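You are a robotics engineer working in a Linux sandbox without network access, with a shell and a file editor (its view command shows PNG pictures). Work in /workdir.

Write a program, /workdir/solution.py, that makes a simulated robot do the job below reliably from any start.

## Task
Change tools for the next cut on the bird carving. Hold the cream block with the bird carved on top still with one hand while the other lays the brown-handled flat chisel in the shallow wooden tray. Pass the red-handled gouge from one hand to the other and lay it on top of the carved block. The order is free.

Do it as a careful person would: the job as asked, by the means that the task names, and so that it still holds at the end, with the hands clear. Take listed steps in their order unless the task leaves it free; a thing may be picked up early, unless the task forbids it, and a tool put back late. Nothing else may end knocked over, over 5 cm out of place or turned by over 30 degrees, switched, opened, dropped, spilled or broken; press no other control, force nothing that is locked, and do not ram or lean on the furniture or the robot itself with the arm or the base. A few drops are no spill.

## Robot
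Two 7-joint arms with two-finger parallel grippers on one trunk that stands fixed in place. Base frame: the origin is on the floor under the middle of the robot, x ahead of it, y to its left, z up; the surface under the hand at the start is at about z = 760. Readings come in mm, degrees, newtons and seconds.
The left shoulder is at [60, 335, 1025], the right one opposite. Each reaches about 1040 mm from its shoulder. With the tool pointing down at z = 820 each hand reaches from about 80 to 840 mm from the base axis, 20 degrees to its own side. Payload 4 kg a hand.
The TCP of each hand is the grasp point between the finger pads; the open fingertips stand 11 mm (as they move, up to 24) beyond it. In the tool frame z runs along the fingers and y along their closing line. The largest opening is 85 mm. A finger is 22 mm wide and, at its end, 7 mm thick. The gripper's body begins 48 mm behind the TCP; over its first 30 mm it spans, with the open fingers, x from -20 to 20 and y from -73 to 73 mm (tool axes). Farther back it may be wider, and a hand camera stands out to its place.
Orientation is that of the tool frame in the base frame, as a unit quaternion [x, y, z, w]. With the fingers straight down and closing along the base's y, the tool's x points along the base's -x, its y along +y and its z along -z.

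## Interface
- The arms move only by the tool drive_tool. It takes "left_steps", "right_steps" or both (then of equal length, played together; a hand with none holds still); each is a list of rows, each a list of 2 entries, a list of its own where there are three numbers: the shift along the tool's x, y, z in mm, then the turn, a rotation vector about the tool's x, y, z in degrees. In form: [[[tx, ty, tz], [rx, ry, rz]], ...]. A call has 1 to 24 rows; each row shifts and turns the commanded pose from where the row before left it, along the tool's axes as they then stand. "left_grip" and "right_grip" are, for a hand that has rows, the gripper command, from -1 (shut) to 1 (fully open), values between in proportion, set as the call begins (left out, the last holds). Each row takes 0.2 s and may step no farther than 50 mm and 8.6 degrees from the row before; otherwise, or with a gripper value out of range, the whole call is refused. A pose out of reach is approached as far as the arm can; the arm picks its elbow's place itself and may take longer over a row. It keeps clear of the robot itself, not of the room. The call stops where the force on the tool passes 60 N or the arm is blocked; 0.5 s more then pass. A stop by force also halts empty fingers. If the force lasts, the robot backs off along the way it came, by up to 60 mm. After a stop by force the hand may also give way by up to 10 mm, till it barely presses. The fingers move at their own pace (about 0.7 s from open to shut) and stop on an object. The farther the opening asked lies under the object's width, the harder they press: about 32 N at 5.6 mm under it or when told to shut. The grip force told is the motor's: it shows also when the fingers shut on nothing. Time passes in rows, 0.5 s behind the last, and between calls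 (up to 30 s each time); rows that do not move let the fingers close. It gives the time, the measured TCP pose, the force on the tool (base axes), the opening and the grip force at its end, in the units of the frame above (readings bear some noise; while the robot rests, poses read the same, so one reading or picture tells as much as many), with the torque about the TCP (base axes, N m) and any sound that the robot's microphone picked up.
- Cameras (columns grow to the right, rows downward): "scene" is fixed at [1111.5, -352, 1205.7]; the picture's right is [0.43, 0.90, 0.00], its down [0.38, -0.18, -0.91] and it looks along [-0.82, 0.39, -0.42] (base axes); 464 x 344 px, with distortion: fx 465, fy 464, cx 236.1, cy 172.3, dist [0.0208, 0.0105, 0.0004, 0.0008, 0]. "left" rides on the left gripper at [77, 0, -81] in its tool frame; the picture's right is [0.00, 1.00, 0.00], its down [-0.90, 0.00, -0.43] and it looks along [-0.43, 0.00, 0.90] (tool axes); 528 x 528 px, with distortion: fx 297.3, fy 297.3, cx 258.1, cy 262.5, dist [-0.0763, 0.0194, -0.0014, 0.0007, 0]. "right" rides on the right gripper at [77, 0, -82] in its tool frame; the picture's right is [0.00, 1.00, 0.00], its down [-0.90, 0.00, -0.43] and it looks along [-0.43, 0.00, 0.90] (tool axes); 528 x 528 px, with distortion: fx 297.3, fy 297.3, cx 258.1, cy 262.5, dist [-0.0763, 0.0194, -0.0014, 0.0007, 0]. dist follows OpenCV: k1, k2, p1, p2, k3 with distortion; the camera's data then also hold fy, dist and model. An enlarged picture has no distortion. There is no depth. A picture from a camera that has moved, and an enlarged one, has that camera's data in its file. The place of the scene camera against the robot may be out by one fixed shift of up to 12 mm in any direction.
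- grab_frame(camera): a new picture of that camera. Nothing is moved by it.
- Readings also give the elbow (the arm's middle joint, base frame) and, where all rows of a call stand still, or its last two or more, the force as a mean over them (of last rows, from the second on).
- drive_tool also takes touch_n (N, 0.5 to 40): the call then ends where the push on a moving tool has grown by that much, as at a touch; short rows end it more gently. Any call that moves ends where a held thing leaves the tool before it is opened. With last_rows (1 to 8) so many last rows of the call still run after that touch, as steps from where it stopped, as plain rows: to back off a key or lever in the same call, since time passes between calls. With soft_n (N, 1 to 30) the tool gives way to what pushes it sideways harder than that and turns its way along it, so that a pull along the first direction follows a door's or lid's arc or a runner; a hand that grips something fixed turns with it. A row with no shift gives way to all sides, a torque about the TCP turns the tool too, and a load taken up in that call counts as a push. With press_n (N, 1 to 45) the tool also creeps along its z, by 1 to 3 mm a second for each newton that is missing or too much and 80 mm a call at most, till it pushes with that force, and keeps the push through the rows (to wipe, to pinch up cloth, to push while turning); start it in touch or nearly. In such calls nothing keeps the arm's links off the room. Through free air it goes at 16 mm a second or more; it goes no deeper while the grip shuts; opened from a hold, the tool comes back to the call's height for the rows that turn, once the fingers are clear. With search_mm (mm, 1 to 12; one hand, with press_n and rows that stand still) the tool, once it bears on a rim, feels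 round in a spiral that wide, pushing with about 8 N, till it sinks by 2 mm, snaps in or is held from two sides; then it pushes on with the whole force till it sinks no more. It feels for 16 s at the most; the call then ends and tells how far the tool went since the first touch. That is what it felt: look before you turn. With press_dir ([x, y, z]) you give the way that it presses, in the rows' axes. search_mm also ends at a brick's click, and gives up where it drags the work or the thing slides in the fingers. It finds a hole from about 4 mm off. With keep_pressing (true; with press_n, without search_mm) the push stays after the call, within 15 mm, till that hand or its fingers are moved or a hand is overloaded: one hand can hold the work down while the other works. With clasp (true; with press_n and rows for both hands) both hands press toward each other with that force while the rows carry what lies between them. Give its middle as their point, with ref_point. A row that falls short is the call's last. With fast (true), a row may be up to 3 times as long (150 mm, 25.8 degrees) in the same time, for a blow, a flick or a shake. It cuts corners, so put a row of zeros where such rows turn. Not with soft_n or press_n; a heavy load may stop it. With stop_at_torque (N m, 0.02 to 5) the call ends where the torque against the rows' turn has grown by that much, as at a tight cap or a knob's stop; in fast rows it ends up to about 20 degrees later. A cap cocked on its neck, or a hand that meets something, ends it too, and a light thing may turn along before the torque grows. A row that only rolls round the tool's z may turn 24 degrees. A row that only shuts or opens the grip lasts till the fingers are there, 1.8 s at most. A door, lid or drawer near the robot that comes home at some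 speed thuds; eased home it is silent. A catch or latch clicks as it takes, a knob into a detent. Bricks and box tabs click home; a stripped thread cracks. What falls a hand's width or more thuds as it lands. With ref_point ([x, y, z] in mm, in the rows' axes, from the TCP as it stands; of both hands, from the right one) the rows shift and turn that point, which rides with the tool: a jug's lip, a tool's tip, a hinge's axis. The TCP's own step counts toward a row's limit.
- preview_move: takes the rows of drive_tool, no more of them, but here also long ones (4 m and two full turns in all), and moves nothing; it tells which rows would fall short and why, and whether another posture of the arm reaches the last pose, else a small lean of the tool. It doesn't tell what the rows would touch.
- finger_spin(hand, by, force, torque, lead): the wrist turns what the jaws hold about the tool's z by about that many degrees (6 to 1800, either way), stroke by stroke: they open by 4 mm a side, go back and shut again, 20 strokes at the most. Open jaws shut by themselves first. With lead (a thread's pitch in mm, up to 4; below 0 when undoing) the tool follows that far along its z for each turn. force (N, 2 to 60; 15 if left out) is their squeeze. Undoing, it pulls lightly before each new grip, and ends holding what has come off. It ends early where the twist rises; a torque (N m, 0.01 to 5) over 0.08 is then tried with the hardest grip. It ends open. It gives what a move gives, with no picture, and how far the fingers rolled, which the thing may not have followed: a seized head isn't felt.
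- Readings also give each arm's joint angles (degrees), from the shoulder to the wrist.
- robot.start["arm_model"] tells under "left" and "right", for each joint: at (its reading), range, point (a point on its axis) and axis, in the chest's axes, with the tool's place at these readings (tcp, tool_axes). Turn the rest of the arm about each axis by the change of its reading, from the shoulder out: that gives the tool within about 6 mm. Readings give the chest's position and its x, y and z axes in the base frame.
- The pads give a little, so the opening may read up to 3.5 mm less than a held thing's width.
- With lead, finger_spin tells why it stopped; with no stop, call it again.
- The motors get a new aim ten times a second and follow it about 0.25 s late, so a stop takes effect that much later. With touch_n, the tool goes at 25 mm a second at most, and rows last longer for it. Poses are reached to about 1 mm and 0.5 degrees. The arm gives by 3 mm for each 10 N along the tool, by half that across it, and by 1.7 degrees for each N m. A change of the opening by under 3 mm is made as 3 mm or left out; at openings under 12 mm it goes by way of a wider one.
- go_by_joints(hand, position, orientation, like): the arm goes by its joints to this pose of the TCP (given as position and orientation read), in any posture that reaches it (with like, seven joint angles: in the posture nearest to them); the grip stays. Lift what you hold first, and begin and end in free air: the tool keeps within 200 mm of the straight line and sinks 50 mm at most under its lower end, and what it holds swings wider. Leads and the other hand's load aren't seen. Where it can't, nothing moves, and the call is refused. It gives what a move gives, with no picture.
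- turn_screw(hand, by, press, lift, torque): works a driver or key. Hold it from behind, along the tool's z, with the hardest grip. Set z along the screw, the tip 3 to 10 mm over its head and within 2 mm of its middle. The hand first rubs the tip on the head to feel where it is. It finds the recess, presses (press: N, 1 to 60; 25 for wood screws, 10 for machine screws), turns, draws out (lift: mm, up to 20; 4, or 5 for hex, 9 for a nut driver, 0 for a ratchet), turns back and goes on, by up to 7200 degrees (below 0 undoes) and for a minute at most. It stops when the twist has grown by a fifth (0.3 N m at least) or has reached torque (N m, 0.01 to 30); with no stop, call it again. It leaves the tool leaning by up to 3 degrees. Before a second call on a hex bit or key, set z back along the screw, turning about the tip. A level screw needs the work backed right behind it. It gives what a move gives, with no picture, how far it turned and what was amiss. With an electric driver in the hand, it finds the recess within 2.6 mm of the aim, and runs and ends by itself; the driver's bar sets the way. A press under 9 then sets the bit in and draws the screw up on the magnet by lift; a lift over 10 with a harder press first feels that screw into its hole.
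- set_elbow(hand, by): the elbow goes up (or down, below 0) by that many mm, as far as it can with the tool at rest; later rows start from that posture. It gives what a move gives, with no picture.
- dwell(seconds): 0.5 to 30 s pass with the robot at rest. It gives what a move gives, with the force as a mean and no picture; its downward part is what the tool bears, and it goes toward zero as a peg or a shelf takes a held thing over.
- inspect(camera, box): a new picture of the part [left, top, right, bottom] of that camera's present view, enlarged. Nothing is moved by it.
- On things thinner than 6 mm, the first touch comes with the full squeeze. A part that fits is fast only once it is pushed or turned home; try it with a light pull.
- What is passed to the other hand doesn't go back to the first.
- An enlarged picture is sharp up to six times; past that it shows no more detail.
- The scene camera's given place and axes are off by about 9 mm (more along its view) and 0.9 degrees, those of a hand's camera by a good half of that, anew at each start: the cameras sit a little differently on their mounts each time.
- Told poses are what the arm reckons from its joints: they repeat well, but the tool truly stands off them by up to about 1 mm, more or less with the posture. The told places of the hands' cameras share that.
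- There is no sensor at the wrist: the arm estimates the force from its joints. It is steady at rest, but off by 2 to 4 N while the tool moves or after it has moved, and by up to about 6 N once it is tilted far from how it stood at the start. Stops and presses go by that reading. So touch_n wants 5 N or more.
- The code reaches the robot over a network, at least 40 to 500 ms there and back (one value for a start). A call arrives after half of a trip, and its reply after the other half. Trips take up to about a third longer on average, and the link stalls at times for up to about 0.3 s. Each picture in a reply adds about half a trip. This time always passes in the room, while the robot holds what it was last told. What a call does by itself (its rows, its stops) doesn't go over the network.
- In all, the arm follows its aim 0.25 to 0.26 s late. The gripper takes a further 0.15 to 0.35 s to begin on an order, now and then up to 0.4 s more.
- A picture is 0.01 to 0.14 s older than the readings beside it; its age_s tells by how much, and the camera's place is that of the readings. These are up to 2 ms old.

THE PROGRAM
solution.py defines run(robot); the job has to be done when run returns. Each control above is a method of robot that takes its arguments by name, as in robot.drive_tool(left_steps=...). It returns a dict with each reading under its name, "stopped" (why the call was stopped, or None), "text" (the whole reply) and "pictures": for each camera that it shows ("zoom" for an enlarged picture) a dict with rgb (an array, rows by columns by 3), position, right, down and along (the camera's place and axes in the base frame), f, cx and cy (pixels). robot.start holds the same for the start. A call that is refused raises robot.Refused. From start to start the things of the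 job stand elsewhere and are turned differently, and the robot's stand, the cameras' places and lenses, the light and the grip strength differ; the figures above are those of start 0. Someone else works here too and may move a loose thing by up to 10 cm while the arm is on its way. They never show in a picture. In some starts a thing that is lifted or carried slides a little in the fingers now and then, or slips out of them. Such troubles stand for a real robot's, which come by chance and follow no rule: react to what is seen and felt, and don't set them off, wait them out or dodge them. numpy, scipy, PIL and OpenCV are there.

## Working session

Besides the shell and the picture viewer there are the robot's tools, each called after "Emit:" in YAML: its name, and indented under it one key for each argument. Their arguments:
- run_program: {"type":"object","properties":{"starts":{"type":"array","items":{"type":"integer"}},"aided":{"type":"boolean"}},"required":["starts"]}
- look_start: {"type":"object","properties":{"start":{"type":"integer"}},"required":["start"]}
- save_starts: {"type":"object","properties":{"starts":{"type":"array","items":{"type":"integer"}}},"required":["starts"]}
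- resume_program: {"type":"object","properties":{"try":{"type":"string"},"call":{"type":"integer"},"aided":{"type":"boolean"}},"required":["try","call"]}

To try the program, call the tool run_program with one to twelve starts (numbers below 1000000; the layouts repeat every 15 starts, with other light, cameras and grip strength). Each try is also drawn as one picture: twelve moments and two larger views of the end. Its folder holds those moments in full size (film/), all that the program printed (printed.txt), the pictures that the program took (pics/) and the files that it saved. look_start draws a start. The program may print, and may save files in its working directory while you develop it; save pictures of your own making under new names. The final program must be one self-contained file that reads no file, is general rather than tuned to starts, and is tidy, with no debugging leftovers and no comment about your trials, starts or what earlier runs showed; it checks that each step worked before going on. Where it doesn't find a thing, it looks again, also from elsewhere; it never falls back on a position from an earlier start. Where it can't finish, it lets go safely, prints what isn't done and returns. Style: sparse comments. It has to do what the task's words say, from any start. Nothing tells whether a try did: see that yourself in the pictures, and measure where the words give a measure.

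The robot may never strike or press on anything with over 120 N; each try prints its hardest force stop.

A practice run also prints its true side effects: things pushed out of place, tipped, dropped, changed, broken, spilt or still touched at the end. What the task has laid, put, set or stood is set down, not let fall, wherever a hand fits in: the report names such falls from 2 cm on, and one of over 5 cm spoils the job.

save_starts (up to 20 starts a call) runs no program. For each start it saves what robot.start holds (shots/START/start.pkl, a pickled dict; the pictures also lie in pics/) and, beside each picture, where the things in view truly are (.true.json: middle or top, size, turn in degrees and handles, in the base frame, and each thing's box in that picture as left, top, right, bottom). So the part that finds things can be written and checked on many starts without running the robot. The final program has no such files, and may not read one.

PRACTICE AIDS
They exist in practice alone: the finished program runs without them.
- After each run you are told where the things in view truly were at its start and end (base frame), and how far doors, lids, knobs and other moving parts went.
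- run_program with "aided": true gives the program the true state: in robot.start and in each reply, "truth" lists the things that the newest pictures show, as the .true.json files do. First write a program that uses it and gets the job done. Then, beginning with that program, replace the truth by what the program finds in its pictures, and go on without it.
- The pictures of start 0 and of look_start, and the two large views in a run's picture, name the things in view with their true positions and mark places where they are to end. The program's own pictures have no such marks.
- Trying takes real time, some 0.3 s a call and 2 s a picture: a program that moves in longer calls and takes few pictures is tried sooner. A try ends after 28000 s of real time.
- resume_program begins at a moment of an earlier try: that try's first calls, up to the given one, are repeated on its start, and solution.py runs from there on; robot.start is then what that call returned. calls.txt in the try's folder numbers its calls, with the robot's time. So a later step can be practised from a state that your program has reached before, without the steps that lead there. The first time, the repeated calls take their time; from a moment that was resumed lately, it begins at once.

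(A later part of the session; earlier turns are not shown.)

```bash
cd /workdir; cat dev/p0_head.py dev/p1_plan.py dev/p3_rig.py
```

```text
"""Lay the chisel in the tray while the block is held, then pass the gouge and lay it on the block.

Lengths are in mm, angles in degrees unless a name says otherwise.
A place is (x, y, z, yaw, pitch); a tool's yaw and pitch point from its butt to its blade.
A hand pose is (x, y, z, heading, lean): heading is the side that its camera is on,
and lean tips the hand over toward that side.
A grip is (offset along the tool, heading less the tool's yaw, lean against the tool, depth beyond the TCP).
"""
import itertools
from collections import namedtuple
from contextlib import suppress

import cv2
import numpy as np
from scipy.optimize import least_squares
from scipy.spatial.transform import Rotation

HANDS = ("left", "right")
OTHER = {"left": "right", "right": "left"}
SIDE = {"left": 1, "right": -1}
UP = np.array([0.0, 0.0, 1.0])

TABLE = 760.0
BLOCK_SIDE, BLOCK_FACE, BLOCK_TOP = 90.0, TABLE + 58, TABLE + 62
TRAY_SIZE, TRAY_INSIDE = (185.0, 150.0), (170.0, 134.0)
TRAY_FLOOR, TRAY_RIM = TABLE + 5, TABLE + 22
TOOL_END, HANDLE_END, HANDLE_RADIUS = 74.5, 33.5, 10.5
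BLADE_WIDTH = {"chisel": 12.0, "gouge": 7.0, "wide gouge": 14.0}
BALANCE, BUTT_GRIP, NECK_GRIP = -12.0, -55.0, 9.0
ON_BENCH, IN_TRAY, ON_BLOCK = (z + HANDLE_RADIUS for z in (TABLE, TRAY_FLOOR, BLOCK_TOP))

FINGER_TIP = 24.0
OPENING, LEAST_OPENING = 48.0, 27.0
CARRY = TABLE + 55
TRAVEL = TABLE + 175
REST = np.array([430, 370, TABLE + 290, 205, 0])
HOLD_FORCE = 14.0
ATTEMPTS = 10


class Trouble(Exception):
    """A step did not work out; the scene has to be looked at afresh."""


def wrap(angle):
    return (np.asarray(angle) + 180.0) % 360.0 - 180.0


def direction(yaw):
    a = np.radians(yaw)
    return np.stack([np.cos(a), np.sin(a), np.zeros_like(a)], -1)


def unit(vectors):
    return vectors / np.linalg.norm(vectors, axis=-1, keepdims=True)


def turn(rotvec):
    rotvec = np.asarray(rotvec, float)
    return Rotation.from_rotvec(rotvec.reshape(-1, 3)).as_matrix().reshape(rotvec.shape + (3,))


def rotvec_of(matrix):
    return Rotation.from_matrix(matrix.reshape(-1, 3, 3)).as_rotvec().reshape(matrix.shape[:-1])


def axes_of(pose):
    ahead, lean = direction(pose[..., 3]), np.radians(pose[..., 4:5])
    x = ahead * np.cos(lean) - UP * np.sin(lean)
    z = -ahead * np.sin(lean) - UP * np.cos(lean)
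    return np.stack([x, np.cross(z, x), z], -1)


def mirrored(pose, hand):
    """A pose given for the left hand, as it is for this hand."""
    return np.array(pose, float) * [1, SIDE[hand], 1, SIDE[hand], 1]


def at_height(pose, z):
    pose = np.array(pose, float)
    pose[..., 2] = z
    return pose


def raised(pose, distance):
    return at_height(pose, pose[2] + distance)


def backed_off(pose, distance):
    pose = np.array(pose, float)
    pose[..., :3] -= distance * axes_of(pose)[..., 2]
    return pose


def make_grip(offset, flip, lean):
    """The deepest grip whose fingertips still clear what the tool lies on."""
    a = np.radians(abs(lean))
    return np.array([offset, flip, lean, FINGER_TIP - (HANDLE_RADIUS - 1.5 - 10 * np.sin(a)) / np.cos(a)])


def tool_axis(place):
    pitch = np.radians(place[..., 4:5])
    return direction(place[..., 3]) * np.cos(pitch) + UP * np.sin(pitch)


def pose_for(place, grip):
    lean = grip[2] - place[4] * np.cos(np.radians(grip[1]))
    return backed_off([*(place[:3] + grip[0] * tool_axis(place)), place[3] + grip[1], lean], grip[3])


def place_for(pose, grip):
    place = np.r_[backed_off(pose, -grip[3])[:3], pose[3] - grip[1], (grip[2] - pose[4]) * np.cos(np.radians(grip[1]))]
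    place[:3] -= grip[0] * tool_axis(place)
    return place


def level_axes(yaw):
    return np.array([direction(yaw), direction(yaw + 90), UP])


def points_on(place, points):
    """Points given along, across and over a place, in the base frame."""
    return place[:3] + points @ [tool_axis(place), direction(place[3] + 90), UP]


def seen_from(place, points):
    """Points in the axes of a place."""
    return (points - place[:3]) @ level_axes(place[3]).T


# ---------------------------------------------------------------- arms and planning

HAND_BALLS = np.array([
    [0, 18, 6, 18], [0, -18, 6, 18], [0, 35, -30, 24], [0, -35, -30, 24], [0, 48, -65, 26], [0, -48, -65, 26],
    [0, 0, -70, 40], [0, 0, -120, 45], [-42, 0, -100, 28], [80, 0, -90, 28], [58, 28, -165, 30],
    [58, -28, -165, 30], [0, 0, -180, 42], [0, 0, -240, 45]], float)
FOREARM, UPPER_ARM = np.linspace(0, 0.8, 5), np.linspace(0, 1, 7)
RADII = np.r_[HAND_BALLS[:, 3], np.full(len(FOREARM), 55.0), np.full(len(UPPER_ARM), 62.0)]
FINGERS, HAND = 4, 12
TRUNK = np.array([[0, 0, z, 45] for z in range(780, 1400, 60)]
                 + [[60, y, z, 55] for y in (-332, 332) for z in range(780, 1000, 60)], float)
SWIVELS = (-20.0, -50.0, -80.0, -110.0)

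Route = namedtuple("Route", "grip poses joints balls score")


def gap(a, a_radii, b, b_radii):
    """Least clearance between two sets of balls, over any leading axes."""
    square = (a ** 2).sum(-1)[..., :, None] + (b ** 2).sum(-1)[..., None, :] - 2 * a @ np.swapaxes(b, -1, -2)
    return (np.sqrt(np.maximum(square, 0)) - a_radii[:, None] - b_radii).min((-1, -2))


def block_gap(points, radii, block):
    outside = np.abs(seen_from(at_height(block, TABLE), points)) - [BLOCK_SIDE / 2, BLOCK_SIDE / 2, BLOCK_TOP - TABLE]
    return (np.linalg.norm(np.maximum(outside, 0), axis=-1) - radii).min(-1)


class Arm:
    """Kinematics of one arm for many postures at once; joint angles are in radians."""

    def __init__(self, start, hand):
        model = start["arm_model"][hand]
        chest, origin = np.array(start["chest axes"]).T, np.array(start["chest position"])
        self.zero, self.limits = np.radians(model["at"]), np.radians(model["range"])
        self.points = np.array(model["point"]) @ chest.T + origin
        self.axes = np.array(model["axis"]) @ chest.T
        self.axes /= np.linalg.norm(self.axes, axis=1, keepdims=True)
        self.tcp, self.tool_axes = chest @ model["tcp"] + origin, chest @ np.array(model["tool_axes"]).T
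        self.rest = self.postures(mirrored(REST, hand)[None], [-50.0])[0]

    def forward(self, q):
        rot, shift, points, axes = np.eye(3), np.zeros(q.shape[:-1] + (3,)), [], []
        for i in range(7):
            points.append(rot @ self.points[i] + shift)
            rot = rot @ turn((q[..., i:i + 1] - self.zero[i]) * self.axes[i])
            axes.append(rot @ self.axes[i])
            shift = points[-1] - rot @ self.points[i]
        return rot @ self.tcp + shift, rot @ self.tool_axes, np.stack(points, -2), np.stack(axes, -2)

    def approach(self, q, pose, rounds, free=np.ones(7)):
        """Least joint motion toward the poses, which is how the arm follows rows."""
        goal = axes_of(pose)
        for _ in range(rounds):
            tcp, rot, points, axes = self.forward(q)
            jac = np.concatenate([np.cross(axes, tcp[:, None] - points) / 1000, axes], 2) * free[:, None]
            error = np.concatenate([(pose[:, :3] - tcp) / 1000, rotvec_of(goal @ rot.transpose(0, 2, 1))], 1)
            step = (jac @ np.linalg.solve(jac.transpose(0, 2, 1) @ jac + 1e-4 * np.eye(6), error[..., None]))[..., 0]
            q = q + step / np.maximum(1, np.abs(step).max(1, keepdims=True) / 0.4)
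        return q, np.linalg.norm(error, axis=1)

    def postures(self, poses, swivels):
        """Joint angles for the poses with the third joint at the given swivels; NaN where there are none."""
        q = np.radians(np.tile([0.0, 50, 0, 80, 40, 70, 0], (len(poses), 1)))
        q[:, 2] = np.radians(swivels)
        rot = self.forward(q)[1]
        spin = rot.transpose(0, 2, 1) @ axes_of(poses)
        q[:, 6] = np.arctan2(spin[:, 1, 0], spin[:, 0, 0]) * np.sign(self.axes[6] @ self.tool_axes[:, 2])
        q, error = self.approach(q, poses, 25, np.array([1.0, 1, 0, 1, 1, 1, 1]))
        q = np.radians(wrap(np.degrees(q)))
        q[(error > 1e-3) | (q[:, 1] < 0) | (q[:, 5] < 0)] = np.nan
        return q

    def follow(self, q, poses, steps):
        """Joint angles and poses along straight legs, each cut into its number of steps."""
        joints, passed, worst = [q], [poses[:, 0]], np.zeros(len(q))
        for leg, count in enumerate(steps):
            for k in range(1, count + 1):
                passed.append(poses[:, leg] + (poses[:, leg + 1] - poses[:, leg]) * k / count)
                q, error = self.approach(q, passed[-1], 3)
                joints.append(q)
                worst = np.maximum(worst, error)
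        return np.stack(joints, 1), np.stack(passed, 1), worst < 0.01

    def slack(self, q):
        """Degrees to the nearest joint limit, stretched elbow or straight wrist."""
        ends = np.minimum(q - self.limits[:, 0], self.limits[:, 1] - q).min(-1)
        return np.degrees(np.minimum(ends, np.minimum(q[..., 3] - 0.25, q[..., 5] - 0.1)))

    def balls(self, q):
        tcp, rot, points, _ = self.forward(q)
        shoulder, elbow, wrist = (points[..., i:i + 1, :] for i in (1, 3, 5))
        return np.concatenate([tcp[..., None, :] + HAND_BALLS[:, :3] @ np.swapaxes(rot, -1, -2),
                               wrist + FOREARM[:, None] * (elbow - wrist),
                               elbow + UPPER_ARM[:, None] * (shoulder - elbow)], -2)

    def room(self, balls):
        """Clearance to the trunk, and of the links to what stands on the bench."""
        outer = slice(0, -len(UPPER_ARM))
        return np.minimum(gap(balls[..., outer, :], RADII[outer], TRUNK[:, :3], TRUNK[:, 3]),
                          (balls[..., HAND + 2:, 2] - RADII[HAND + 2:]).min(-1) - TABLE - 110)


def merit(slack, clearance):
    """Below 0 a move is unsafe; above it, more room counts up to a point."""
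    worst = np.minimum((slack - 4) / 20, (clearance - 12) / 50)
    return np.where(worst > 0, np.minimum(worst, 1.0) + 0.1 * np.minimum(worst, 2.0), worst)


def rate_routes(arm, options, swivels, steps, block, loaded):
    """Simulates (grip, poses) options, each begun at its swivel, and keeps the safe ones, best first.

    loaded is the range of steps in which the tool in the hand has to clear the block.
    """
    if not options:
        return []
    starts = arm.postures(np.array([poses[0] for _, poses in options]), swivels)
    valid = np.flatnonzero(~np.isnan(starts[:, 0]))
    if not len(valid):
        return []
    grips, poses = (np.array([options[i][k] for i in valid]) for k in (0, 1))
    joints, passed, reached = arm.follow(starts[valid], poses, steps)
    balls = arm.balls(joints)
    clearance = np.minimum(arm.room(balls), 2 * block_gap(balls[..., FINGERS:, :], RADII[FINGERS:], block) + 12).min(1)
    carried = passed[:, loaded]
    held = carried[..., :3] + grips[:, None, 3:4] * axes_of(carried)[..., 2]
    along = np.linspace(-65, 65, 6) - grips[:, None, :1]
    tool = held[..., None, :] + along[..., None] * direction(carried[..., 3] - grips[:, None, 1])[..., None, :]
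    clearance = np.minimum(clearance, 3 * block_gap(tool, 12.0, block).min(1, initial=100))
    scores = merit(arm.slack(joints).min(1), clearance)
    effort = (np.abs(np.diff(poses[..., 3])).sum(1) / 1500 + np.linalg.norm(np.diff(poses[..., :3], axis=1), axis=2).sum(1) / 4000
              + np.abs(grips[:, 2]) / 150)
    routes = [Route(grips[i], poses[i], joints[i], balls[i], scores[i] - effort[i])
              for i in np.flatnonzero(reached & (scores > 0))]
    return sorted(routes, key=lambda route: -route.score)


def clear_of(routes, arm, first_step=0):
    """The routes that keep away from an arm at rest."""
    obstacle = arm.balls(arm.rest)
    return [route for route in routes if gap(route.balls[first_step:], RADII, obstacle, RADII).min() > 25]


def turned_from(heading, pose):
    """The pose with its heading reached from the given one the short way and, if not too far, the long way."""
    short = float(wrap(pose[3] - heading))
    ways = [short] + ([short - np.copysign(360, short)] if abs(short) > 60 else [])
    return [np.r_[pose[:3], heading + way, pose[4]] for way in ways]


def carry_routes(arm, block, pick, grips, goals, height):
    """Routes that bring a tool to one of the goals with its axis at the given height on the way.

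    The poses are: over the pick, grasp, lifted, half way, over the goal, goal, clear of the goal.
    """
    options, swivels = [], []
    for grip in grips:
        grasp = pose_for(pick, grip)
        level = pose_for(np.array([0, 0, height, 0, 0]), grip)[2]
        lifted = at_height(grasp, max(level, grasp[2] + 35))
        for goal in goals:
            for end in turned_from(grasp[3], pose_for(goal, grip)):
                over = at_height(end, level)
                middle = (lifted + over) / 2
                away = (middle[:2] - block[:2]) / max(np.linalg.norm(middle[:2] - block[:2]), 1.0)
                for detour, swivel in itertools.product((0, 90) if height < BLOCK_TOP else (0,), SWIVELS):
                    via = middle + np.r_[detour * away, 0, 0, 0]
                    options.append((grip, [at_height(grasp, TRAVEL), grasp, lifted, via, over, end, at_height(end, TRAVEL)]))
                    swivels.append(swivel)
    return rate_routes(arm, options, swivels, (2, 1, 6, 6, 1, 2), block, slice(4, 15))


def hold_pose(block, heading, lean):
    """The hand's pose with the lower edge of its shut fingertips on the middle of the carving."""
    pose = np.array([*block[:2], BLOCK_TOP, heading, lean])
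    pose[:3] -= 10 * np.sign(lean) * axes_of(pose)[:, 0]
    return backed_off(pose, FINGER_TIP)


def hold_routes(arm, block):
    """Routes from above down onto the block."""
    options, swivels = [], []
    for heading, lean, swivel in itertools.product(range(0, 360, 20), (12, 0, -12, -25, -38), SWIVELS):
        pose = hold_pose(block, heading, lean)
        options.append((np.array([0, 0, lean, FINGER_TIP]), [at_height(pose, TRAVEL + 20), pose]))
        swivels.append(swivel)
    return rate_routes(arm, options, swivels, (2,), block, slice(0, 0))


def best_pair(holds, carries, first_step=0):
    """The hold and the carry that go best together, as (score, hold, carry)."""
    carries, best = carries[:150], (-np.inf, None, None)
    moving = np.array([route.balls[first_step:] for route in carries])
    scores = np.array([route.score for route in carries])
    for hold in holds if carries else ():
        safety = merit(90.0, gap(moving, RADII, hold.balls[-1], RADII).min(1))
        total = np.where(safety > 0, 2 * safety + scores + hold.score, -np.inf)
        if total.max() > best[0]:
            best = (total.max(), hold, carries[np.argmax(total)])
    return best


def plan_chisel(arms, place, grips):
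    """The best (holder, holder's route, carrier's route, whether the hold has to wait for the carrier), or None."""
    block, goals = place["block"], tray_goals(place)
    holds = {hand: hold_routes(arms[hand], block) for hand in HANDS}
    for height in (CARRY, ON_BLOCK + 25):
        carries = {hand: carry_routes(arms[hand], block, place["chisel"], grips, goals, height) for hand in HANDS}
        for late in (False, True):
            pairs = {hand: best_pair(holds[hand], clear_of(carries[OTHER[hand]], arms[hand]), 15) if late else
                     best_pair(clear_of(holds[hand], arms[OTHER[hand]]), carries[OTHER[hand]]) for hand in HANDS}
            holder = max(HANDS, key=lambda hand: pairs[hand][0])
            if pairs[holder][1]:
                return holder, *pairs[holder][1:], late
    return None


def tool_ends(place):
    return place[:3] + np.array([[-TOOL_END], [TOOL_END]]) * tool_axis(place)


def tray_goals(place):
    """Places lengthwise in the tray, in the middle of the widest free lane."""
    tray, half = place["tray"], TRAY_INSIDE[1] / 2
    low, high = -half, half
    if "wide gouge" in place:
        taken = seen_from(tray, tool_ends(place["wide gouge"]))[:, 1]
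        low, high = (taken.max() + HANDLE_RADIUS, half) if taken.mean() < 0 else (-half, taken.min() - HANDLE_RADIUS)
    point = tray[:2] + (low + high) / 2 * direction(tray[3] + 90)[:2]
    return [np.array([*point, IN_TRAY, tray[3] + flip, 0]) for flip in (0, 180)]


def block_goal(block, yaw):
    return np.array([*block[:2], ON_BLOCK, yaw, 0])


def block_goals(block):
    return [block_goal(block, block[3] + yaw) for yaw in range(0, 360, 45)]


def neighbours(place, name):
    """Points on the outlines of the other things, as rows of x, y, top and the room that a finger needs beside them."""
    tool = (2 * TOOL_END, 2 * HANDLE_RADIUS)
    shapes = [("block", (BLOCK_SIDE, BLOCK_SIDE), BLOCK_TOP, 28), ("tray", TRAY_SIZE, TRAY_RIM, 9), ("tray", TRAY_INSIDE, TRAY_RIM, 9)]
    shapes += [(other, tool, place[other][2] + HANDLE_RADIUS, 9) for other in BLADE_WIDTH if other != name and other in place]
    line, one = np.linspace(-1, 1, 60), np.ones(60)
    square = np.c_[np.r_[line, line, one, -one], np.r_[one, -one, line, line]]
    return np.vstack([np.c_[place[other][:2] + (square * size / 2) @ level_axes(place[other][3])[:2, :2], np.tile([top, need], (240, 1))]
                      for other, size, top, need in shapes])


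def side_room(place, name, offset):
    """How far the jaws can open to the right and to the left of a tool's axis at a grip."""
    tool, points = place[name], neighbours(place, name)
    along, across, height = seen_from(tool, points[:, :3]).T
    near = (np.abs(along - offset) < 10 + points[:, 3]) & (height > offset * np.sin(np.radians(tool[4])) - HANDLE_RADIUS + 3)
    return [np.min((np.abs(across) - points[:, 3])[near & (side * across >= 0)], initial=99) for side in (-1, 1)]


def opening_for(place, name, offset):
    return min(OPENING, 2 * min(side_room(place, name, offset)) - 3)


def single_grips(place, name):
    """Grips at the offset that has most room for the fingers, near the balance point if it can be."""
    offset = max((BALANCE, -33.0, NECK_GRIP, BUTT_GRIP), key=lambda offset: min(opening_for(place, name, offset), 40))
    if opening_for(place, name, offset) < LEAST_OPENING:
        return []
    return [make_grip(offset, flip, lean) for flip in (0, 180) for lean in (0, -12, 12, -24, 24)]


def pass_grips(place):
    """Pairs of grips for giver and taker on the two ends of the handle, leaning apart with the cameras outside."""
    ends = [(NECK_GRIP, 0), (BUTT_GRIP, 180)]
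    room = [opening_for(place, "gouge", offset) for offset, _ in ends]
    usable = [i for i in (0, 1) if room[i] >= max(LEAST_OPENING, min(max(room), 36))]
    return [(make_grip(*ends[i], give), make_grip(*ends[1 - i], take) - [0, 0, 0, 3])
            for give, take in ((18, 24), (8, 34), (30, 12)) for i in usable]


def meeting_places(place):
    """Places for the pass, low over the bench, the ones with most free bench under them first."""
    spots = [np.array([x, y, CARRY]) for x in range(430, 631, 50) for y in range(-200, 201, 50)]

    def freedom(spot):
        clear = min(np.linalg.norm(spot[:2] - place[name][:2]) - 120 for name in ("block", "tray"))
        return min(clear, 110) - abs(spot[1]) / 4 - abs(spot[0] - 480) / 5

    chosen = []
    for spot in sorted(spots, key=freedom, reverse=True):
        if len(chosen) < 3 and all(np.linalg.norm(spot - c) > 90 for c in chosen):
            chosen.append(spot)
    return [np.r_[spot, yaw, 0] for spot in chosen for yaw in range(0, 360, 30)]


def take_routes(arm, block, meetings, grip):
    """Routes that come in along the fingers, take the tool at a meeting place and lay it on the block."""
    options, swivels = [], []
    level = pose_for(np.array([0, 0, ON_BLOCK + 35, 0, 0]), grip)[2]
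    for meeting, goal in itertools.product(meetings, block_goals(block)):
        grasp = pose_for(meeting, grip)
        for end, swivel in itertools.product(turned_from(grasp[3], pose_for(goal, grip)), SWIVELS[:3]):
            options.append((grip, [backed_off(grasp, 115), grasp, at_height(grasp, level),
                                   at_height(end, level), end, at_height(end, TRAVEL)]))
            swivels.append(swivel)
    return rate_routes(arm, options, swivels, (2, 1, 10, 1, 1), block, slice(2, 3))


def plan_pass(arms, place, grips):
    """The best (giver, giver's route, taker's route), or None."""
    def reaching(routes, index, meeting):
        return [r for r in routes if np.linalg.norm(r.poses[index, :3] - pose_for(meeting, r.grip)[:3]) < 1][:5]

    gouge, block, meetings = place["gouge"], place["block"], meeting_places(place)
    best, best_score = None, -np.inf
    givers = HANDS if gouge[1] > block[1] else HANDS[::-1]
    for height, giver, (give_grip, take_grip) in itertools.product((CARRY, ON_BLOCK + 25), givers, grips):
        if best_score > (1.6 if height == CARRY else -np.inf):
            break
        taker = OTHER[giver]
        gives = clear_of(carry_routes(arms[giver], block, gouge, [give_grip], meetings, height), arms[taker])
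        usable = [meeting for meeting in meetings if reaching(gives, 5, meeting)]
        takes = clear_of(take_routes(arms[taker], block, usable, take_grip), arms[giver])
        for meeting in usable:
            for give, take in itertools.product(reaching(gives, 5, meeting), reaching(takes, 1, meeting)):
                safety = merit(90.0, min(gap(give.balls[16, HAND:], RADII[HAND:], take.balls[:3], RADII).min(),
                                         gap(give.balls[16], RADII, take.balls[:3, HAND:], RADII[HAND:]).min()))
                if safety > 0 and safety + give.score + take.score > best_score:
                    best, best_score = (giver, give, take), safety + give.score + take.score
    return best


# ---------------------------------------------------------------- moving

STILL = [[0.0, 0.0, 0.0], [0.0, 0.0, 0.0]]


class Rig:
    """The robot with its latest readings."""

    def __init__(self, robot):
        self.robot, self.now = robot, robot.start
        self.arms = {hand: Arm(robot.start, hand) for hand in HANDS}

    def frame(self, hand):
        return np.array(self.now[hand + "_position"], float), Rotation.from_quat(self.now[hand + "_orientation"]).as_matrix()

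    def pose(self, hand):
        position, rot = self.frame(hand)
        return np.r_[position, np.degrees([np.arctan2(rot[0, 1], -rot[1, 1]), np.arctan2(-rot[2, 0], -rot[2, 2])])]

    def joints(self, hand):
        return np.radians(self.now[hand + "_joint angles"])

    def width(self, hand):
        return self.now[hand + "_width"]

    def bearing(self, hand):
        return self.now[hand + "_wrist_force"][2]

    def holds_tool(self, hand):
        return 15 < self.width(hand) < 27 and self.now[hand + "_finger_force"] > 8

    def call(self, control, **arguments):
        try:
            self.now = getattr(self.robot, control)(**arguments)
        except self.robot.Refused as refusal:
            raise Trouble(f"{control} was refused: {refusal}")
        return self.now["stopped"]

    def rows(self, hand, poses, step, least=1):
        """Rows through the poses; the first heading is reached the short way, the others as given."""
        position, rot = self.frame(hand)
        poses = np.array(poses, float).reshape(-1, 5)
        here = self.pose(hand)
        here[3] = poses[0, 3] - wrap(poses[0, 3] - here[3])
        rows = []
        for start, end in zip([here, *poses], poses):
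            change = end - start
            count = max(least, int(np.ceil(max(np.linalg.norm(change[:3]) / step, np.linalg.norm(change[3:]) / 7))))
            for k in range(1, count + 1):
                pose = start + change * k / count
                axes = axes_of(pose)
                rows.append([(rot.T @ (pose[:3] - position)).tolist(), np.degrees(rotvec_of(rot.T @ axes)).tolist()])
                position, rot = pose[:3], axes
        return rows

    def play(self, rows, **options):
        """Plays rows for one or both hands and tells why they stopped, if they did."""
        count = max(map(len, rows.values()))
        for first in range(0, count, 24):
            part = {hand + "_steps": (own + [STILL] * count)[first:min(first + 24, count)] for hand, own in rows.items()}
            stopped = self.call("drive_tool", **part, **options)
            if stopped:
                return stopped
        return None

    def move(self, hand, poses, step=40.0):
        stopped = self.play({hand: self.rows(hand, poses, step)})
        goal = np.array(poses, float).reshape(-1, 5)[-1]
        if stopped or np.linalg.norm(self.pose(hand)[:3] - goal[:3]) > 6:
            raise Trouble(f"the {hand} hand did not get there: {stopped or 'out of reach'}")

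    def feel(self, hand, pose, step=4.0, force=6.0):
        """Moves slowly to the pose; true if something was touched on the way."""
        return bool(self.play({hand: self.rows(hand, pose, step)}, touch_n=force))

    def open(self, hand, width):
        self.play({hand: [STILL]}, **{hand + "_grip": 2 * width / 85 - 1})

    def press_down(self, hand, force, rows=(STILL,) * 8):
        down = (self.frame(hand)[1].T @ -UP).tolist()
        self.play({hand: list(rows)}, press_n=force, press_dir=down, keep_pressing=True)

    def ease_off(self, hand):
        """Ends a push, in which the commanded pose lies under the measured one."""
        self.play({hand: self.rows(hand, raised(self.pose(hand), 30), 10)})

    def rise(self, hand, z=TRAVEL):
        if self.pose(hand)[2] < z - 3:
            self.move(hand, at_height(self.pose(hand), z))

    def swing_clearance(self, hand, starts, ends):
        """Clearance along straight joint moves, to the other arm, the trunk and things on the bench."""
        arm, other = self.arms[hand], OTHER[hand]
        balls = arm.balls(starts[:, None] + np.linspace(0, 1, 16)[:, None] * (ends - starts)[:, None])
        obstacle = self.arms[other].balls(self.joints(other))
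        low = (balls[..., :HAND, 2] - RADII[:HAND]).min(-1) - BLOCK_TOP - 25
        return np.minimum(np.minimum(gap(balls, RADII, obstacle, RADII), arm.room(balls)), low).min(1)

    def swing(self, hand, joints):
        """Goes to a posture by the joints, by way of another one where the straight move is tight."""
        arm, here = self.arms[hand], self.joints(hand)
        stops, direct = [joints], self.swing_clearance(hand, here[None], joints[None])[0]
        if direct < 35:
            grid = np.array(list(itertools.product((330, 450, 570), SIDE[hand] * np.array([50, 200, 350, 500]),
                                                   (TRAVEL + 20, TRAVEL + 120), range(0, 360, 45), [0], SWIVELS[:3])), float)
            vias = arm.postures(grid[:, :5], grid[:, 5])
            vias = vias[arm.slack(vias) > 8]
            clear = np.minimum(self.swing_clearance(hand, np.tile(here, (len(vias), 1)), vias),
                               self.swing_clearance(hand, vias, np.tile(joints, (len(vias), 1))))
            effort = np.abs(vias - here).max(1) + np.abs(vias - joints).max(1)
            best = np.argmax(np.minimum(clear, 40) - 2 * effort)
            if clear[best] > direct + 5:
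                stops, direct = [vias[best], joints], clear[best]
        if direct < 0:
            raise Trouble(f"no clear way for the {hand} arm")
        for q in stops:
            tcp, rot, _, _ = arm.forward(q)
            if self.call("go_by_joints", hand=hand, position=tcp.tolist(), like=np.degrees(q).tolist(),
                         orientation=Rotation.from_matrix(rot).as_quat().tolist()):
                raise Trouble(f"the {hand} arm was stopped: {self.now['stopped']}")

    def park(self, hand):
        self.rise(hand)
        if np.abs(self.arms[hand].rest - self.joints(hand)).max() > 0.15:
            self.swing(hand, self.arms[hand].rest)

    def park_both(self):
        """Parks the outer hand first, or the other one if that is in its way."""
        first, second = sorted(HANDS, key=lambda hand: -SIDE[hand] * self.pose(hand)[1])
        try:
            self.park(first)
        except Trouble:
            self.park(second)
            second = first
        self.park(second)
```

```bash
cd /workdir; cat dev/v1_view.py dev/v2_cal.py dev/v3_find.py
```

```text
# ---------------------------------------------------------------- pictures

TONES = np.float32([[1 / 3, 1, 0], [1 / 3, -1, 1], [1 / 3, 0, -1]])


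def box(xs, ys, zs):
    return np.array(list(itertools.product(xs, ys, zs)), float)


def plane(xs, ys, z):
    return np.stack(np.broadcast_arrays(xs[:, None], ys[None, :], z), -1)


class View:
    """A picture from a hand's camera, with the robot's own parts masked out.

    Its tones are lightness, redness and yellowness, on a log scale and relative to the bench.
    """

    def __init__(self, rig, hand, picture):
        self.hand, self.picture = hand, picture
        self.raw = cv2.GaussianBlur(np.log(np.float32(picture["rgb"]) + 8) @ TONES, (0, 0), 0.7)
        self.level = np.median(self.raw[:len(self.raw) // 2], (0, 1))
        half = rig.width(hand) / 2
        tip = FINGER_TIP + 3 - 13 * (half / 42.5) ** 2.5
        parts = [box((-22, 22), (-75, 75), (-70, -42))]
        for side in (-1, 1):
            parts.append(np.r_[box((-14, 14), (side * (half - 1), side * (half + 11)), (-25, tip)),
                               box((-20, 20), (side * (half - 3), side * (half + 38)), (-48, -22))])
        position, rot = rig.frame(hand)
        self.gripper = [position + corners @ rot.T for corners in parts]
        self.other_arm = rig.arms[OTHER[hand]].balls(rig.joints(OTHER[hand]))

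    def placed(self, mount):
        """Place and axes of the camera, given the shift and the turn (in milliradians) of its mount."""
        told = np.array([self.picture[key] for key in ("right", "down", "along")], float).T
        return self.picture["position"] + told @ mount[:3], told @ turn(mount[3:] / 1000)

    def adjust(self, mount, usual_level):
        self.eye, self.axes = self.placed(mount)
        leeway = np.float32([0.2, 0.05, 0.05])
        self.tones = self.raw - np.clip(self.level, usual_level - leeway, usual_level + leeway)
        self.clear = np.ones(self.raw.shape[:2], np.uint8)
        for corners in self.gripper:
            self.hide(corners)
        for pixel, depth, radius in zip(self.pixels(self.other_arm), (self.other_arm - self.eye) @ self.axes[:, 2], RADII):
            if depth > radius:
                cv2.circle(self.clear, tuple(map(int, pixel)), int(self.picture["f"] * radius / depth), 0, -1)

    def hide(self, corners):
        cv2.fillConvexPoly(self.clear, cv2.convexHull(np.int32(self.pixels(corners))), 0)

    def pixels(self, points):
        lens = self.picture
        k1, k2, p1, p2 = np.float32(lens.get("dist", np.zeros(4))[:4])
        local = (np.float32(points) - np.float32(self.eye)) @ np.float32(self.axes)
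        depth = np.maximum(local[..., 2], np.hypot(local[..., 0], local[..., 1]) / 3 + 1e-3)
        x, y = local[..., 0] / depth, local[..., 1] / depth
        r2 = x * x + y * y
        radial = 1 + k1 * r2 + k2 * r2 * r2
        u = lens["cx"] + lens["f"] * (x * radial + 2 * p1 * x * y + p2 * (r2 + 2 * x * x))
        v = lens["cy"] + lens.get("fy", lens["f"]) * (y * radial + p1 * (r2 + 2 * y * y) + 2 * p2 * x * y)
        return np.float32(np.stack([u, v], -1))

    def sample(self, points):
        """Tones at a grid of points, and whether each is in sight."""
        pixels = self.pixels(points).reshape(len(points), -1, 2)
        tones = cv2.remap(self.tones, pixels, None, cv2.INTER_LINEAR, borderMode=cv2.BORDER_REPLICATE)
        seen = cv2.remap(self.clear, pixels, None, cv2.INTER_NEAREST)
        return tones.reshape(points.shape), seen.reshape(points.shape[:-1]) > 0

    def weight(self, points):
        """How well points are seen: best from close by and from straight above."""
        rays = self.eye - points
        distance = np.linalg.norm(rays, axis=-1)
        return (rays[..., 2] / distance) ** 4 * (300 / distance) ** 2


def top_view(views, grid):
    """Tones on a level grid, blended from all views, and where there are any."""
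    total, weights = 0.0, 0.0
    for view in views:
        tones, seen = view.sample(grid)
        weight = view.weight(grid) * seen * cv2.blur(np.float32(seen), (15, 15)) ** 4
        total, weights = total + tones * weight[..., None], weights + weight
    return np.float32(total / np.maximum(weights, 1e-9)[..., None]), weights > 1e-4


def grain_matches(views):
    """Patches of the bench's grain seen in two views, as (view, view, ray, ray, weights)."""
    spacing, size, reach = 1.5, 20, 13
    grid = plane(np.arange(240, 860, spacing), np.arange(-600, 600, spacing), TABLE)
    maps = []
    for view in views:
        values, seen = view.sample(grid)
        grey = values[..., 0]
        seen &= np.linalg.norm(grid[..., :2] - view.eye[:2], axis=-1) < 1.2 * (view.eye[2] - TABLE)
        plain = seen & (np.abs(grey) < 0.55)
        whole = cv2.erode(plain.astype(np.uint8), np.ones((2 * size + 5, 2 * size + 5), np.uint8))
        maps.append((np.clip(grey - cv2.GaussianBlur(grey, (0, 0), 4), -0.1, 0.1), whole))
    margin, matches = size + reach, []
    for a, b in itertools.combinations(range(len(views)), 2):
        common = (maps[a][1] & maps[b][1])[margin:-margin:24, margin:-margin:24]
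        for i, j in np.argwhere(common) * 24 + margin:
            fit = cv2.matchTemplate(maps[b][0][i - margin:i + margin + 1, j - margin:j + margin + 1],
                                    maps[a][0][i - size:i + size + 1, j - size:j + size + 1], cv2.TM_CCOEFF_NORMED)
            m, n = np.unravel_index(np.argmax(fit), fit.shape)
            if fit[m, n] < 0.55 or min(m, n) == 0 or max(m, n) == 2 * reach:
                continue
            p = fit[m - 1:m + 2, n - 1:n + 2]
            mixed = (p[0, 2] + p[2, 0] - p[0, 0] - p[2, 2]) / 4
            bend = np.array([[2 * p[1, 1] - p[0, 1] - p[2, 1], mixed], [mixed, 2 * p[1, 1] - p[1, 0] - p[1, 2]]])
            if np.linalg.eigvalsh(bend)[0] < 0.005:
                continue
            peak = np.array([m, n]) - reach + np.linalg.solve(bend, [p[2, 1] - p[0, 1], p[1, 2] - p[1, 0]]) / 2
            rays = [(point - view.eye) @ view.axes
                    for point, view in ((grid[i, j], views[a]), (grid[i, j] + np.r_[peak * spacing, 0], views[b]))]
            matches.append((a, b, *rays, np.linalg.cholesky(bend / np.trace(bend)).T))
    return matches


def calibrate(views, levels):
    """The errors of the two camera mounts that make all views of the bench agree; the views are adjusted to them."""
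    mounts = {hand: np.zeros(6) for hand in HANDS}
    for view in views:
        view.adjust(mounts[view.hand], levels[view.hand])
    matches = grain_matches(views)
    if len(matches) < 30:
        return mounts
    first, second, first_rays, second_rays, weights = (np.array(column) for column in zip(*matches))

    def misfit(errors):
        eyes, axes = map(np.array, zip(*(view.placed(errors.reshape(2, 6)[HANDS.index(view.hand)]) for view in views)))
        spots = []
        for index, rays in ((first, first_rays), (second, second_rays)):
            way = (axes[index] @ rays[..., None])[..., 0]
            spots.append(eyes[index, :2] + way[:, :2] * (TABLE - eyes[index, 2:]) / way[:, 2:])
        return np.r_[(weights @ (spots[0] - spots[1])[..., None]).ravel(), errors / np.tile([4, 4, 4, 6, 6, 6], 2)]

    errors = np.zeros(12)
    for scale in (4.0, 1.0):
        errors = least_squares(misfit, errors, loss="cauchy", f_scale=scale).x
    mounts = dict(zip(HANDS, errors.reshape(2, 6)))
    for view in views:
        view.adjust(mounts[view.hand], levels[view.hand])
    return mounts


# ---------------------------------------------------------------- finding things

BOXES = {"block": (BLOCK_SIDE, BLOCK_SIDE, BLOCK_FACE), "tray": (*TRAY_SIZE, TRAY_RIM)}
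SYMMETRY = {"block": 90, "tray": 180}
PROBES = np.linspace(-1, 1, 12)
BOX_SHARES, TOOL_SHARES = np.full(4, 0.25), np.array([0.17, 0.17, 0.17, 0.17, 0.09, 0.09, 0.14])
HANDLE_PATCH = np.linspace(-66, 26, 47), np.linspace(-6, 6, 7)
HANDLE_TONES = {"chisel": ((0.0, 0.055, 0.0), (0.5, 0.08, 0.21)),
                "gouge": ((0.0, 0.47, -0.04), (0.5, 0.22, 0.21)),
                "wide gouge": ((0.55, -0.13, 0.17), (0.35, 0.12, 0.21))}
STEEL_PATCH = np.linspace(42, 70, 15), np.linspace(-2, 2, 3)

Sighting = namedtuple("Sighting", "place quality")


def box_outline(name, places, eye):
    """Points and outward normals of a box's silhouette: the foot of a side that faces the eye, else its top."""
    length, width, top = BOXES[name]
    normals = direction(places[:, 3:4] + [0, 90, 180, 270])[:, :, None]
    reach, span = np.array([[length, width] * 2, [width, length] * 2])[..., None, None] / 2
    points = places[:, None, None, :3] + reach * normals + (span - 6) * PROBES[:, None] * np.cross(UP, normals)
    foot = TABLE + (6 * (np.abs(PROBES) < 0.6) if name == "block" else 1)
    points[..., 2] = np.where(((eye - points) * normals).sum(-1) > 0, foot, top)
    return points, normals


def tool_outline(name, places, eye):
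    """Points and outward normals of the handle's sides, butt and neck, and of the blade's sides and tip."""
    middle, axis = places[:, None, :3], tool_axis(places)[:, None]
    across = unit(np.cross(axis, eye - middle))
    facing = np.cross(across, axis)
    slant = np.sign(((eye - middle + TOOL_END * axis) * axis).sum(-1, keepdims=True))
    line = PROBES[:, None]
    points = [(-24 + 44 * line) * axis + side * HANDLE_RADIUS * across for side in (1, -1)]
    points += [end * axis + 3 * line * across + lift * facing for end, lift in ((-TOOL_END, 6.5 * slant), (HANDLE_END, 7.5))]
    points += [(61 + 10 * line) * axis + side * BLADE_WIDTH[name] / 2 * across for side in (1, -1)]
    points += [TOOL_END * axis + 2 * line * across]
    return middle[:, None] + np.stack(points, 1), np.stack([across, -across, -axis, axis, across, -across, axis], 1)


def saturated(strength):
    return 0.8 * np.tanh(strength) + 0.25 * np.tanh(strength / 4)


def contrast(name, step):
    """How much a step in tone, inside less outside, looks like an edge of the thing; about 1 at most."""
    if name in BOXES:
        return saturated(step @ np.float32([4, 0, 4 if name == "tray" else 0]))
    return saturated(np.sqrt(step ** 2 @ np.float32([16, 80, 50])))


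def likeness(name, tones):
    """From 0 to 1: whether the tones could be those of a box, or the mean ones of a tool's handle."""
    light, red, yellow = np.moveaxis(tones, -1, 0)
    if name in BOXES:
        margins = [(light - 0.25) / 2, 0.1 - yellow] if name == "block" else [light / 2, yellow]
        return np.clip(np.min(margins, 0) / 0.08 + 0.5, 0, 1)
    usual, spread = HANDLE_TONES[name]
    return 1 / (1 + sum(np.square(np.square((tone - u) / s)) for tone, u, s in zip((light, red - yellow, yellow), usual, spread)))


def greyer(handle, steel):
    return np.clip((handle - steel) @ np.float32([0, 1, 1]) / 0.25, 0, 1)


def evidence(name, places, views, blur):
    """For each place and edge: how clearly the views show it, and how much of it is in sight."""
    total, weights, sight = 0.0, 0.0, 0.0
    for view in views:
        points, normals = (box_outline if name in BOXES else tool_outline)(name, places, view.eye)
        reach = max(blur, 1.4 * np.linalg.norm(view.eye - places[0, :3]) / view.picture["f"])
        (inner, inner_seen), (outer, outer_seen) = (view.sample(points + way * reach * normals) for way in (-1, 1))
        pieces = points.shape[:2] + (4, 3)
        seen = (inner_seen & outer_seen).reshape(pieces).all(-1)
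        step = (inner - outer).reshape(pieces + (3,)).mean(-2)
        found = contrast(name, step)
        if name not in BOXES:
            found[:, 3] = saturated(10 * step[:, 3, :, 1])
        weight = view.weight(places[0, :3]) * seen
        total, weights, sight = total + weight * found, weights + weight, np.maximum(sight, seen)
    return total.sum(-1) / np.maximum(weights.sum(-1), 1e-9), sight.mean(-1)


def best_near(name, place, views, spans, blur):
    """The best fitting place among those at the given steps along, across, up, in yaw and in pitch."""
    steps = np.array(list(itertools.product(*spans)), float)
    places = place + np.c_[steps[:, :3] @ level_axes(place[3]), steps[:, 3:]]
    clear, sight = evidence(name, places, views, blur)
    scores = np.where(sight > 0, clear, 0.3) @ (BOX_SHARES if name in BOXES else TOOL_SHARES)
    return places[np.argmax(scores - np.abs(steps) @ [4e-4, 4e-4, 1e-3, 4e-4, 1e-3])]


def fit(name, place, views, afloat=False):
    """Moves the place to where the outline fits best; with afloat, in height and pitch too."""
    along, across = [np.arange(-6, 7, 3)] * 2 if name in BOXES else (np.arange(-21, 22, 3), np.arange(-4, 5, 2))
    place = best_near(name, place, views, (along, across, (-6, 0, 6, 12) if afloat else [0], (-2, 0, 2), [0]), 2.5)
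    for size in (2.0, 2.0, 2.0, 1.0, 1.0, 0.5, 0.5):
        step = np.array([0, -size, size])
        rise = 2 * step if afloat else [0]
        place = best_near(name, place, views, (step, step, rise, 0.8 * step, rise), size + 0.5)
    return place


def clearness(name, place, views):
    """From 0 to about 1: whether all edges of the outline that are in sight show, and enough of them are."""
    clear, sight = (rows[0] for rows in evidence(name, place[None], views, 1.6 if name in BOXES else 1.0))
    shown = sight > 0
    if shown.sum() < 2:
        return 0.0
    return np.exp(np.log(np.maximum(clear[shown], 0.15)).mean()) * (0.7 + 0.3 * sight.mean())


def looks(name, place, views):
    """From 0 to 1: how well what lies inside the outline suits the thing; a block has to be carved."""
    def inside(along, across):
        return top_view(views, points_on(place, plane(along, across, 0.0)))

    if name in BOXES:
        tones, seen = inside(*(np.arange(-0.38 * side, 0.38 * side, 1.5) for side in BOXES[name][:2]))
        if seen.mean() < 0.03:
            return 0.6
        relief = np.abs(tones[..., 0] - cv2.medianBlur(tones[..., 0], 5))[seen].mean()
        return min(likeness(name, tones[seen]).mean() / 0.65, 1) * (min(relief / 0.012, 1) ** 2 if name == "block" else 1)
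    (handle, seen), (steel, steel_seen) = inside(*HANDLE_PATCH), inside(*STEEL_PATCH)
    rows = handle[seen.all(1)]
    if len(rows) < 3:
        return 0.0
    uneven = np.linalg.norm(rows.std(0).mean(0) * [2.5, 3 if name == "gouge" else 8, 6])
    wood = rows.mean((0, 1))
    grey = greyer(wood, np.median(steel[steel_seen], 0)) if steel_seen.mean() > 0.5 else 0.8
    return likeness(name, wood) * np.exp(-1.5 * uneven ** 2) * (0.4 + 0.6 * grey)


def candidates(name, views, middle, reach, count):
    """Places within reach (in x and y) of a middle where a top view at its height shows something like the thing."""
    spacing = 2.0
    grid = middle[:3] + plane(*(np.arange(-r, r, spacing) for r in reach), 0.0)
    tones, seen = top_view(views, grid)
    seen = cv2.erode(np.float32(seen), np.ones((5, 5), np.uint8))
    slopes = np.gradient(cv2.GaussianBlur(tones, (0, 0), 1.2 if name in BOXES else 0.6), axis=(0, 1))

    def mean_over(image, along, across, yaw):
        cells = np.rint(plane(along, across, 0.0).reshape(-1, 3) @ level_axes(yaw)[:, :2] / spacing).astype(int)
        half = np.abs(cells).max()
        kernel = np.zeros((2 * half + 1,) * 2, np.float32)
        np.add.at(kernel, tuple(cells.T + half), 1 / len(cells))
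        return cv2.filter2D(np.float32(image), -1, kernel, borderType=cv2.BORDER_CONSTANT)

    def edge(yaw, distance, first, last):
        over, beside = (contrast(name, -2 * (x * slopes[0] + y * slopes[1])) for x, y, _ in np.float32(level_axes(yaw)[:2]))
        return mean_over((over - 0.7 * np.abs(beside)) * seen, np.array([distance]), np.linspace(first, last, 60), yaw)

    def score(yaw):
        if name in BOXES:
            halves = np.array(BOXES[name][:2]) / 2
            edges = [edge(yaw + 90 * k, halves[k % 2], -halves[1 - k % 2], halves[1 - k % 2]) for k in range(4)]
            inside = mean_over(likeness(name, tones) * seen, *(np.linspace(-half, half, 40) for half in halves), yaw)
            return (np.mean(edges, 0) + np.sort(edges, 0)[1]) * inside
        sides = [edge(yaw + 90, HANDLE_RADIUS, -25, 70), edge(yaw - 90, HANDLE_RADIUS, -70, 25)]
        blade = [edge(yaw + 90, BLADE_WIDTH[name] / 2, -72, -48), edge(yaw - 90, BLADE_WIDTH[name] / 2, 48, 72)]
        wood, steel = mean_over(tones, *HANDLE_PATCH, yaw), mean_over(tones, *STEEL_PATCH, yaw)
        return ((np.mean(sides, 0) + np.min(sides, 0)).clip(0) * (0.3 + np.min(blade, 0).clip(0))
                * likeness(name, wood) * (0.2 + 0.8 * greyer(wood, steel)))

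    best, best_yaw = np.zeros(seen.shape), np.zeros(seen.shape)
    for yaw in np.arange(0, SYMMETRY.get(name, 360), 5.0):
        scores = score(yaw)
        best, best_yaw = np.maximum(best, scores), np.where(scores > best, yaw, best_yaw)
    places = []
    while len(places) < count and best.max() > 0.05:
        cell = np.unravel_index(np.argmax(best), best.shape)
        places.append(np.r_[grid[cell], best_yaw[cell], 0])
        best[np.linalg.norm(grid - grid[cell], axis=-1) < 30] = 0
    return places


def best_sighting(name, guesses, views, afloat=False):
    places = [fit(name, guess, views, afloat) for guess in guesses]
    sightings = [Sighting(place, clearness(name, place, views) * looks(name, place, views)) for place in places]
    return max(sightings, key=lambda sighting: sighting.quality, default=Sighting(None, 0.0))
```

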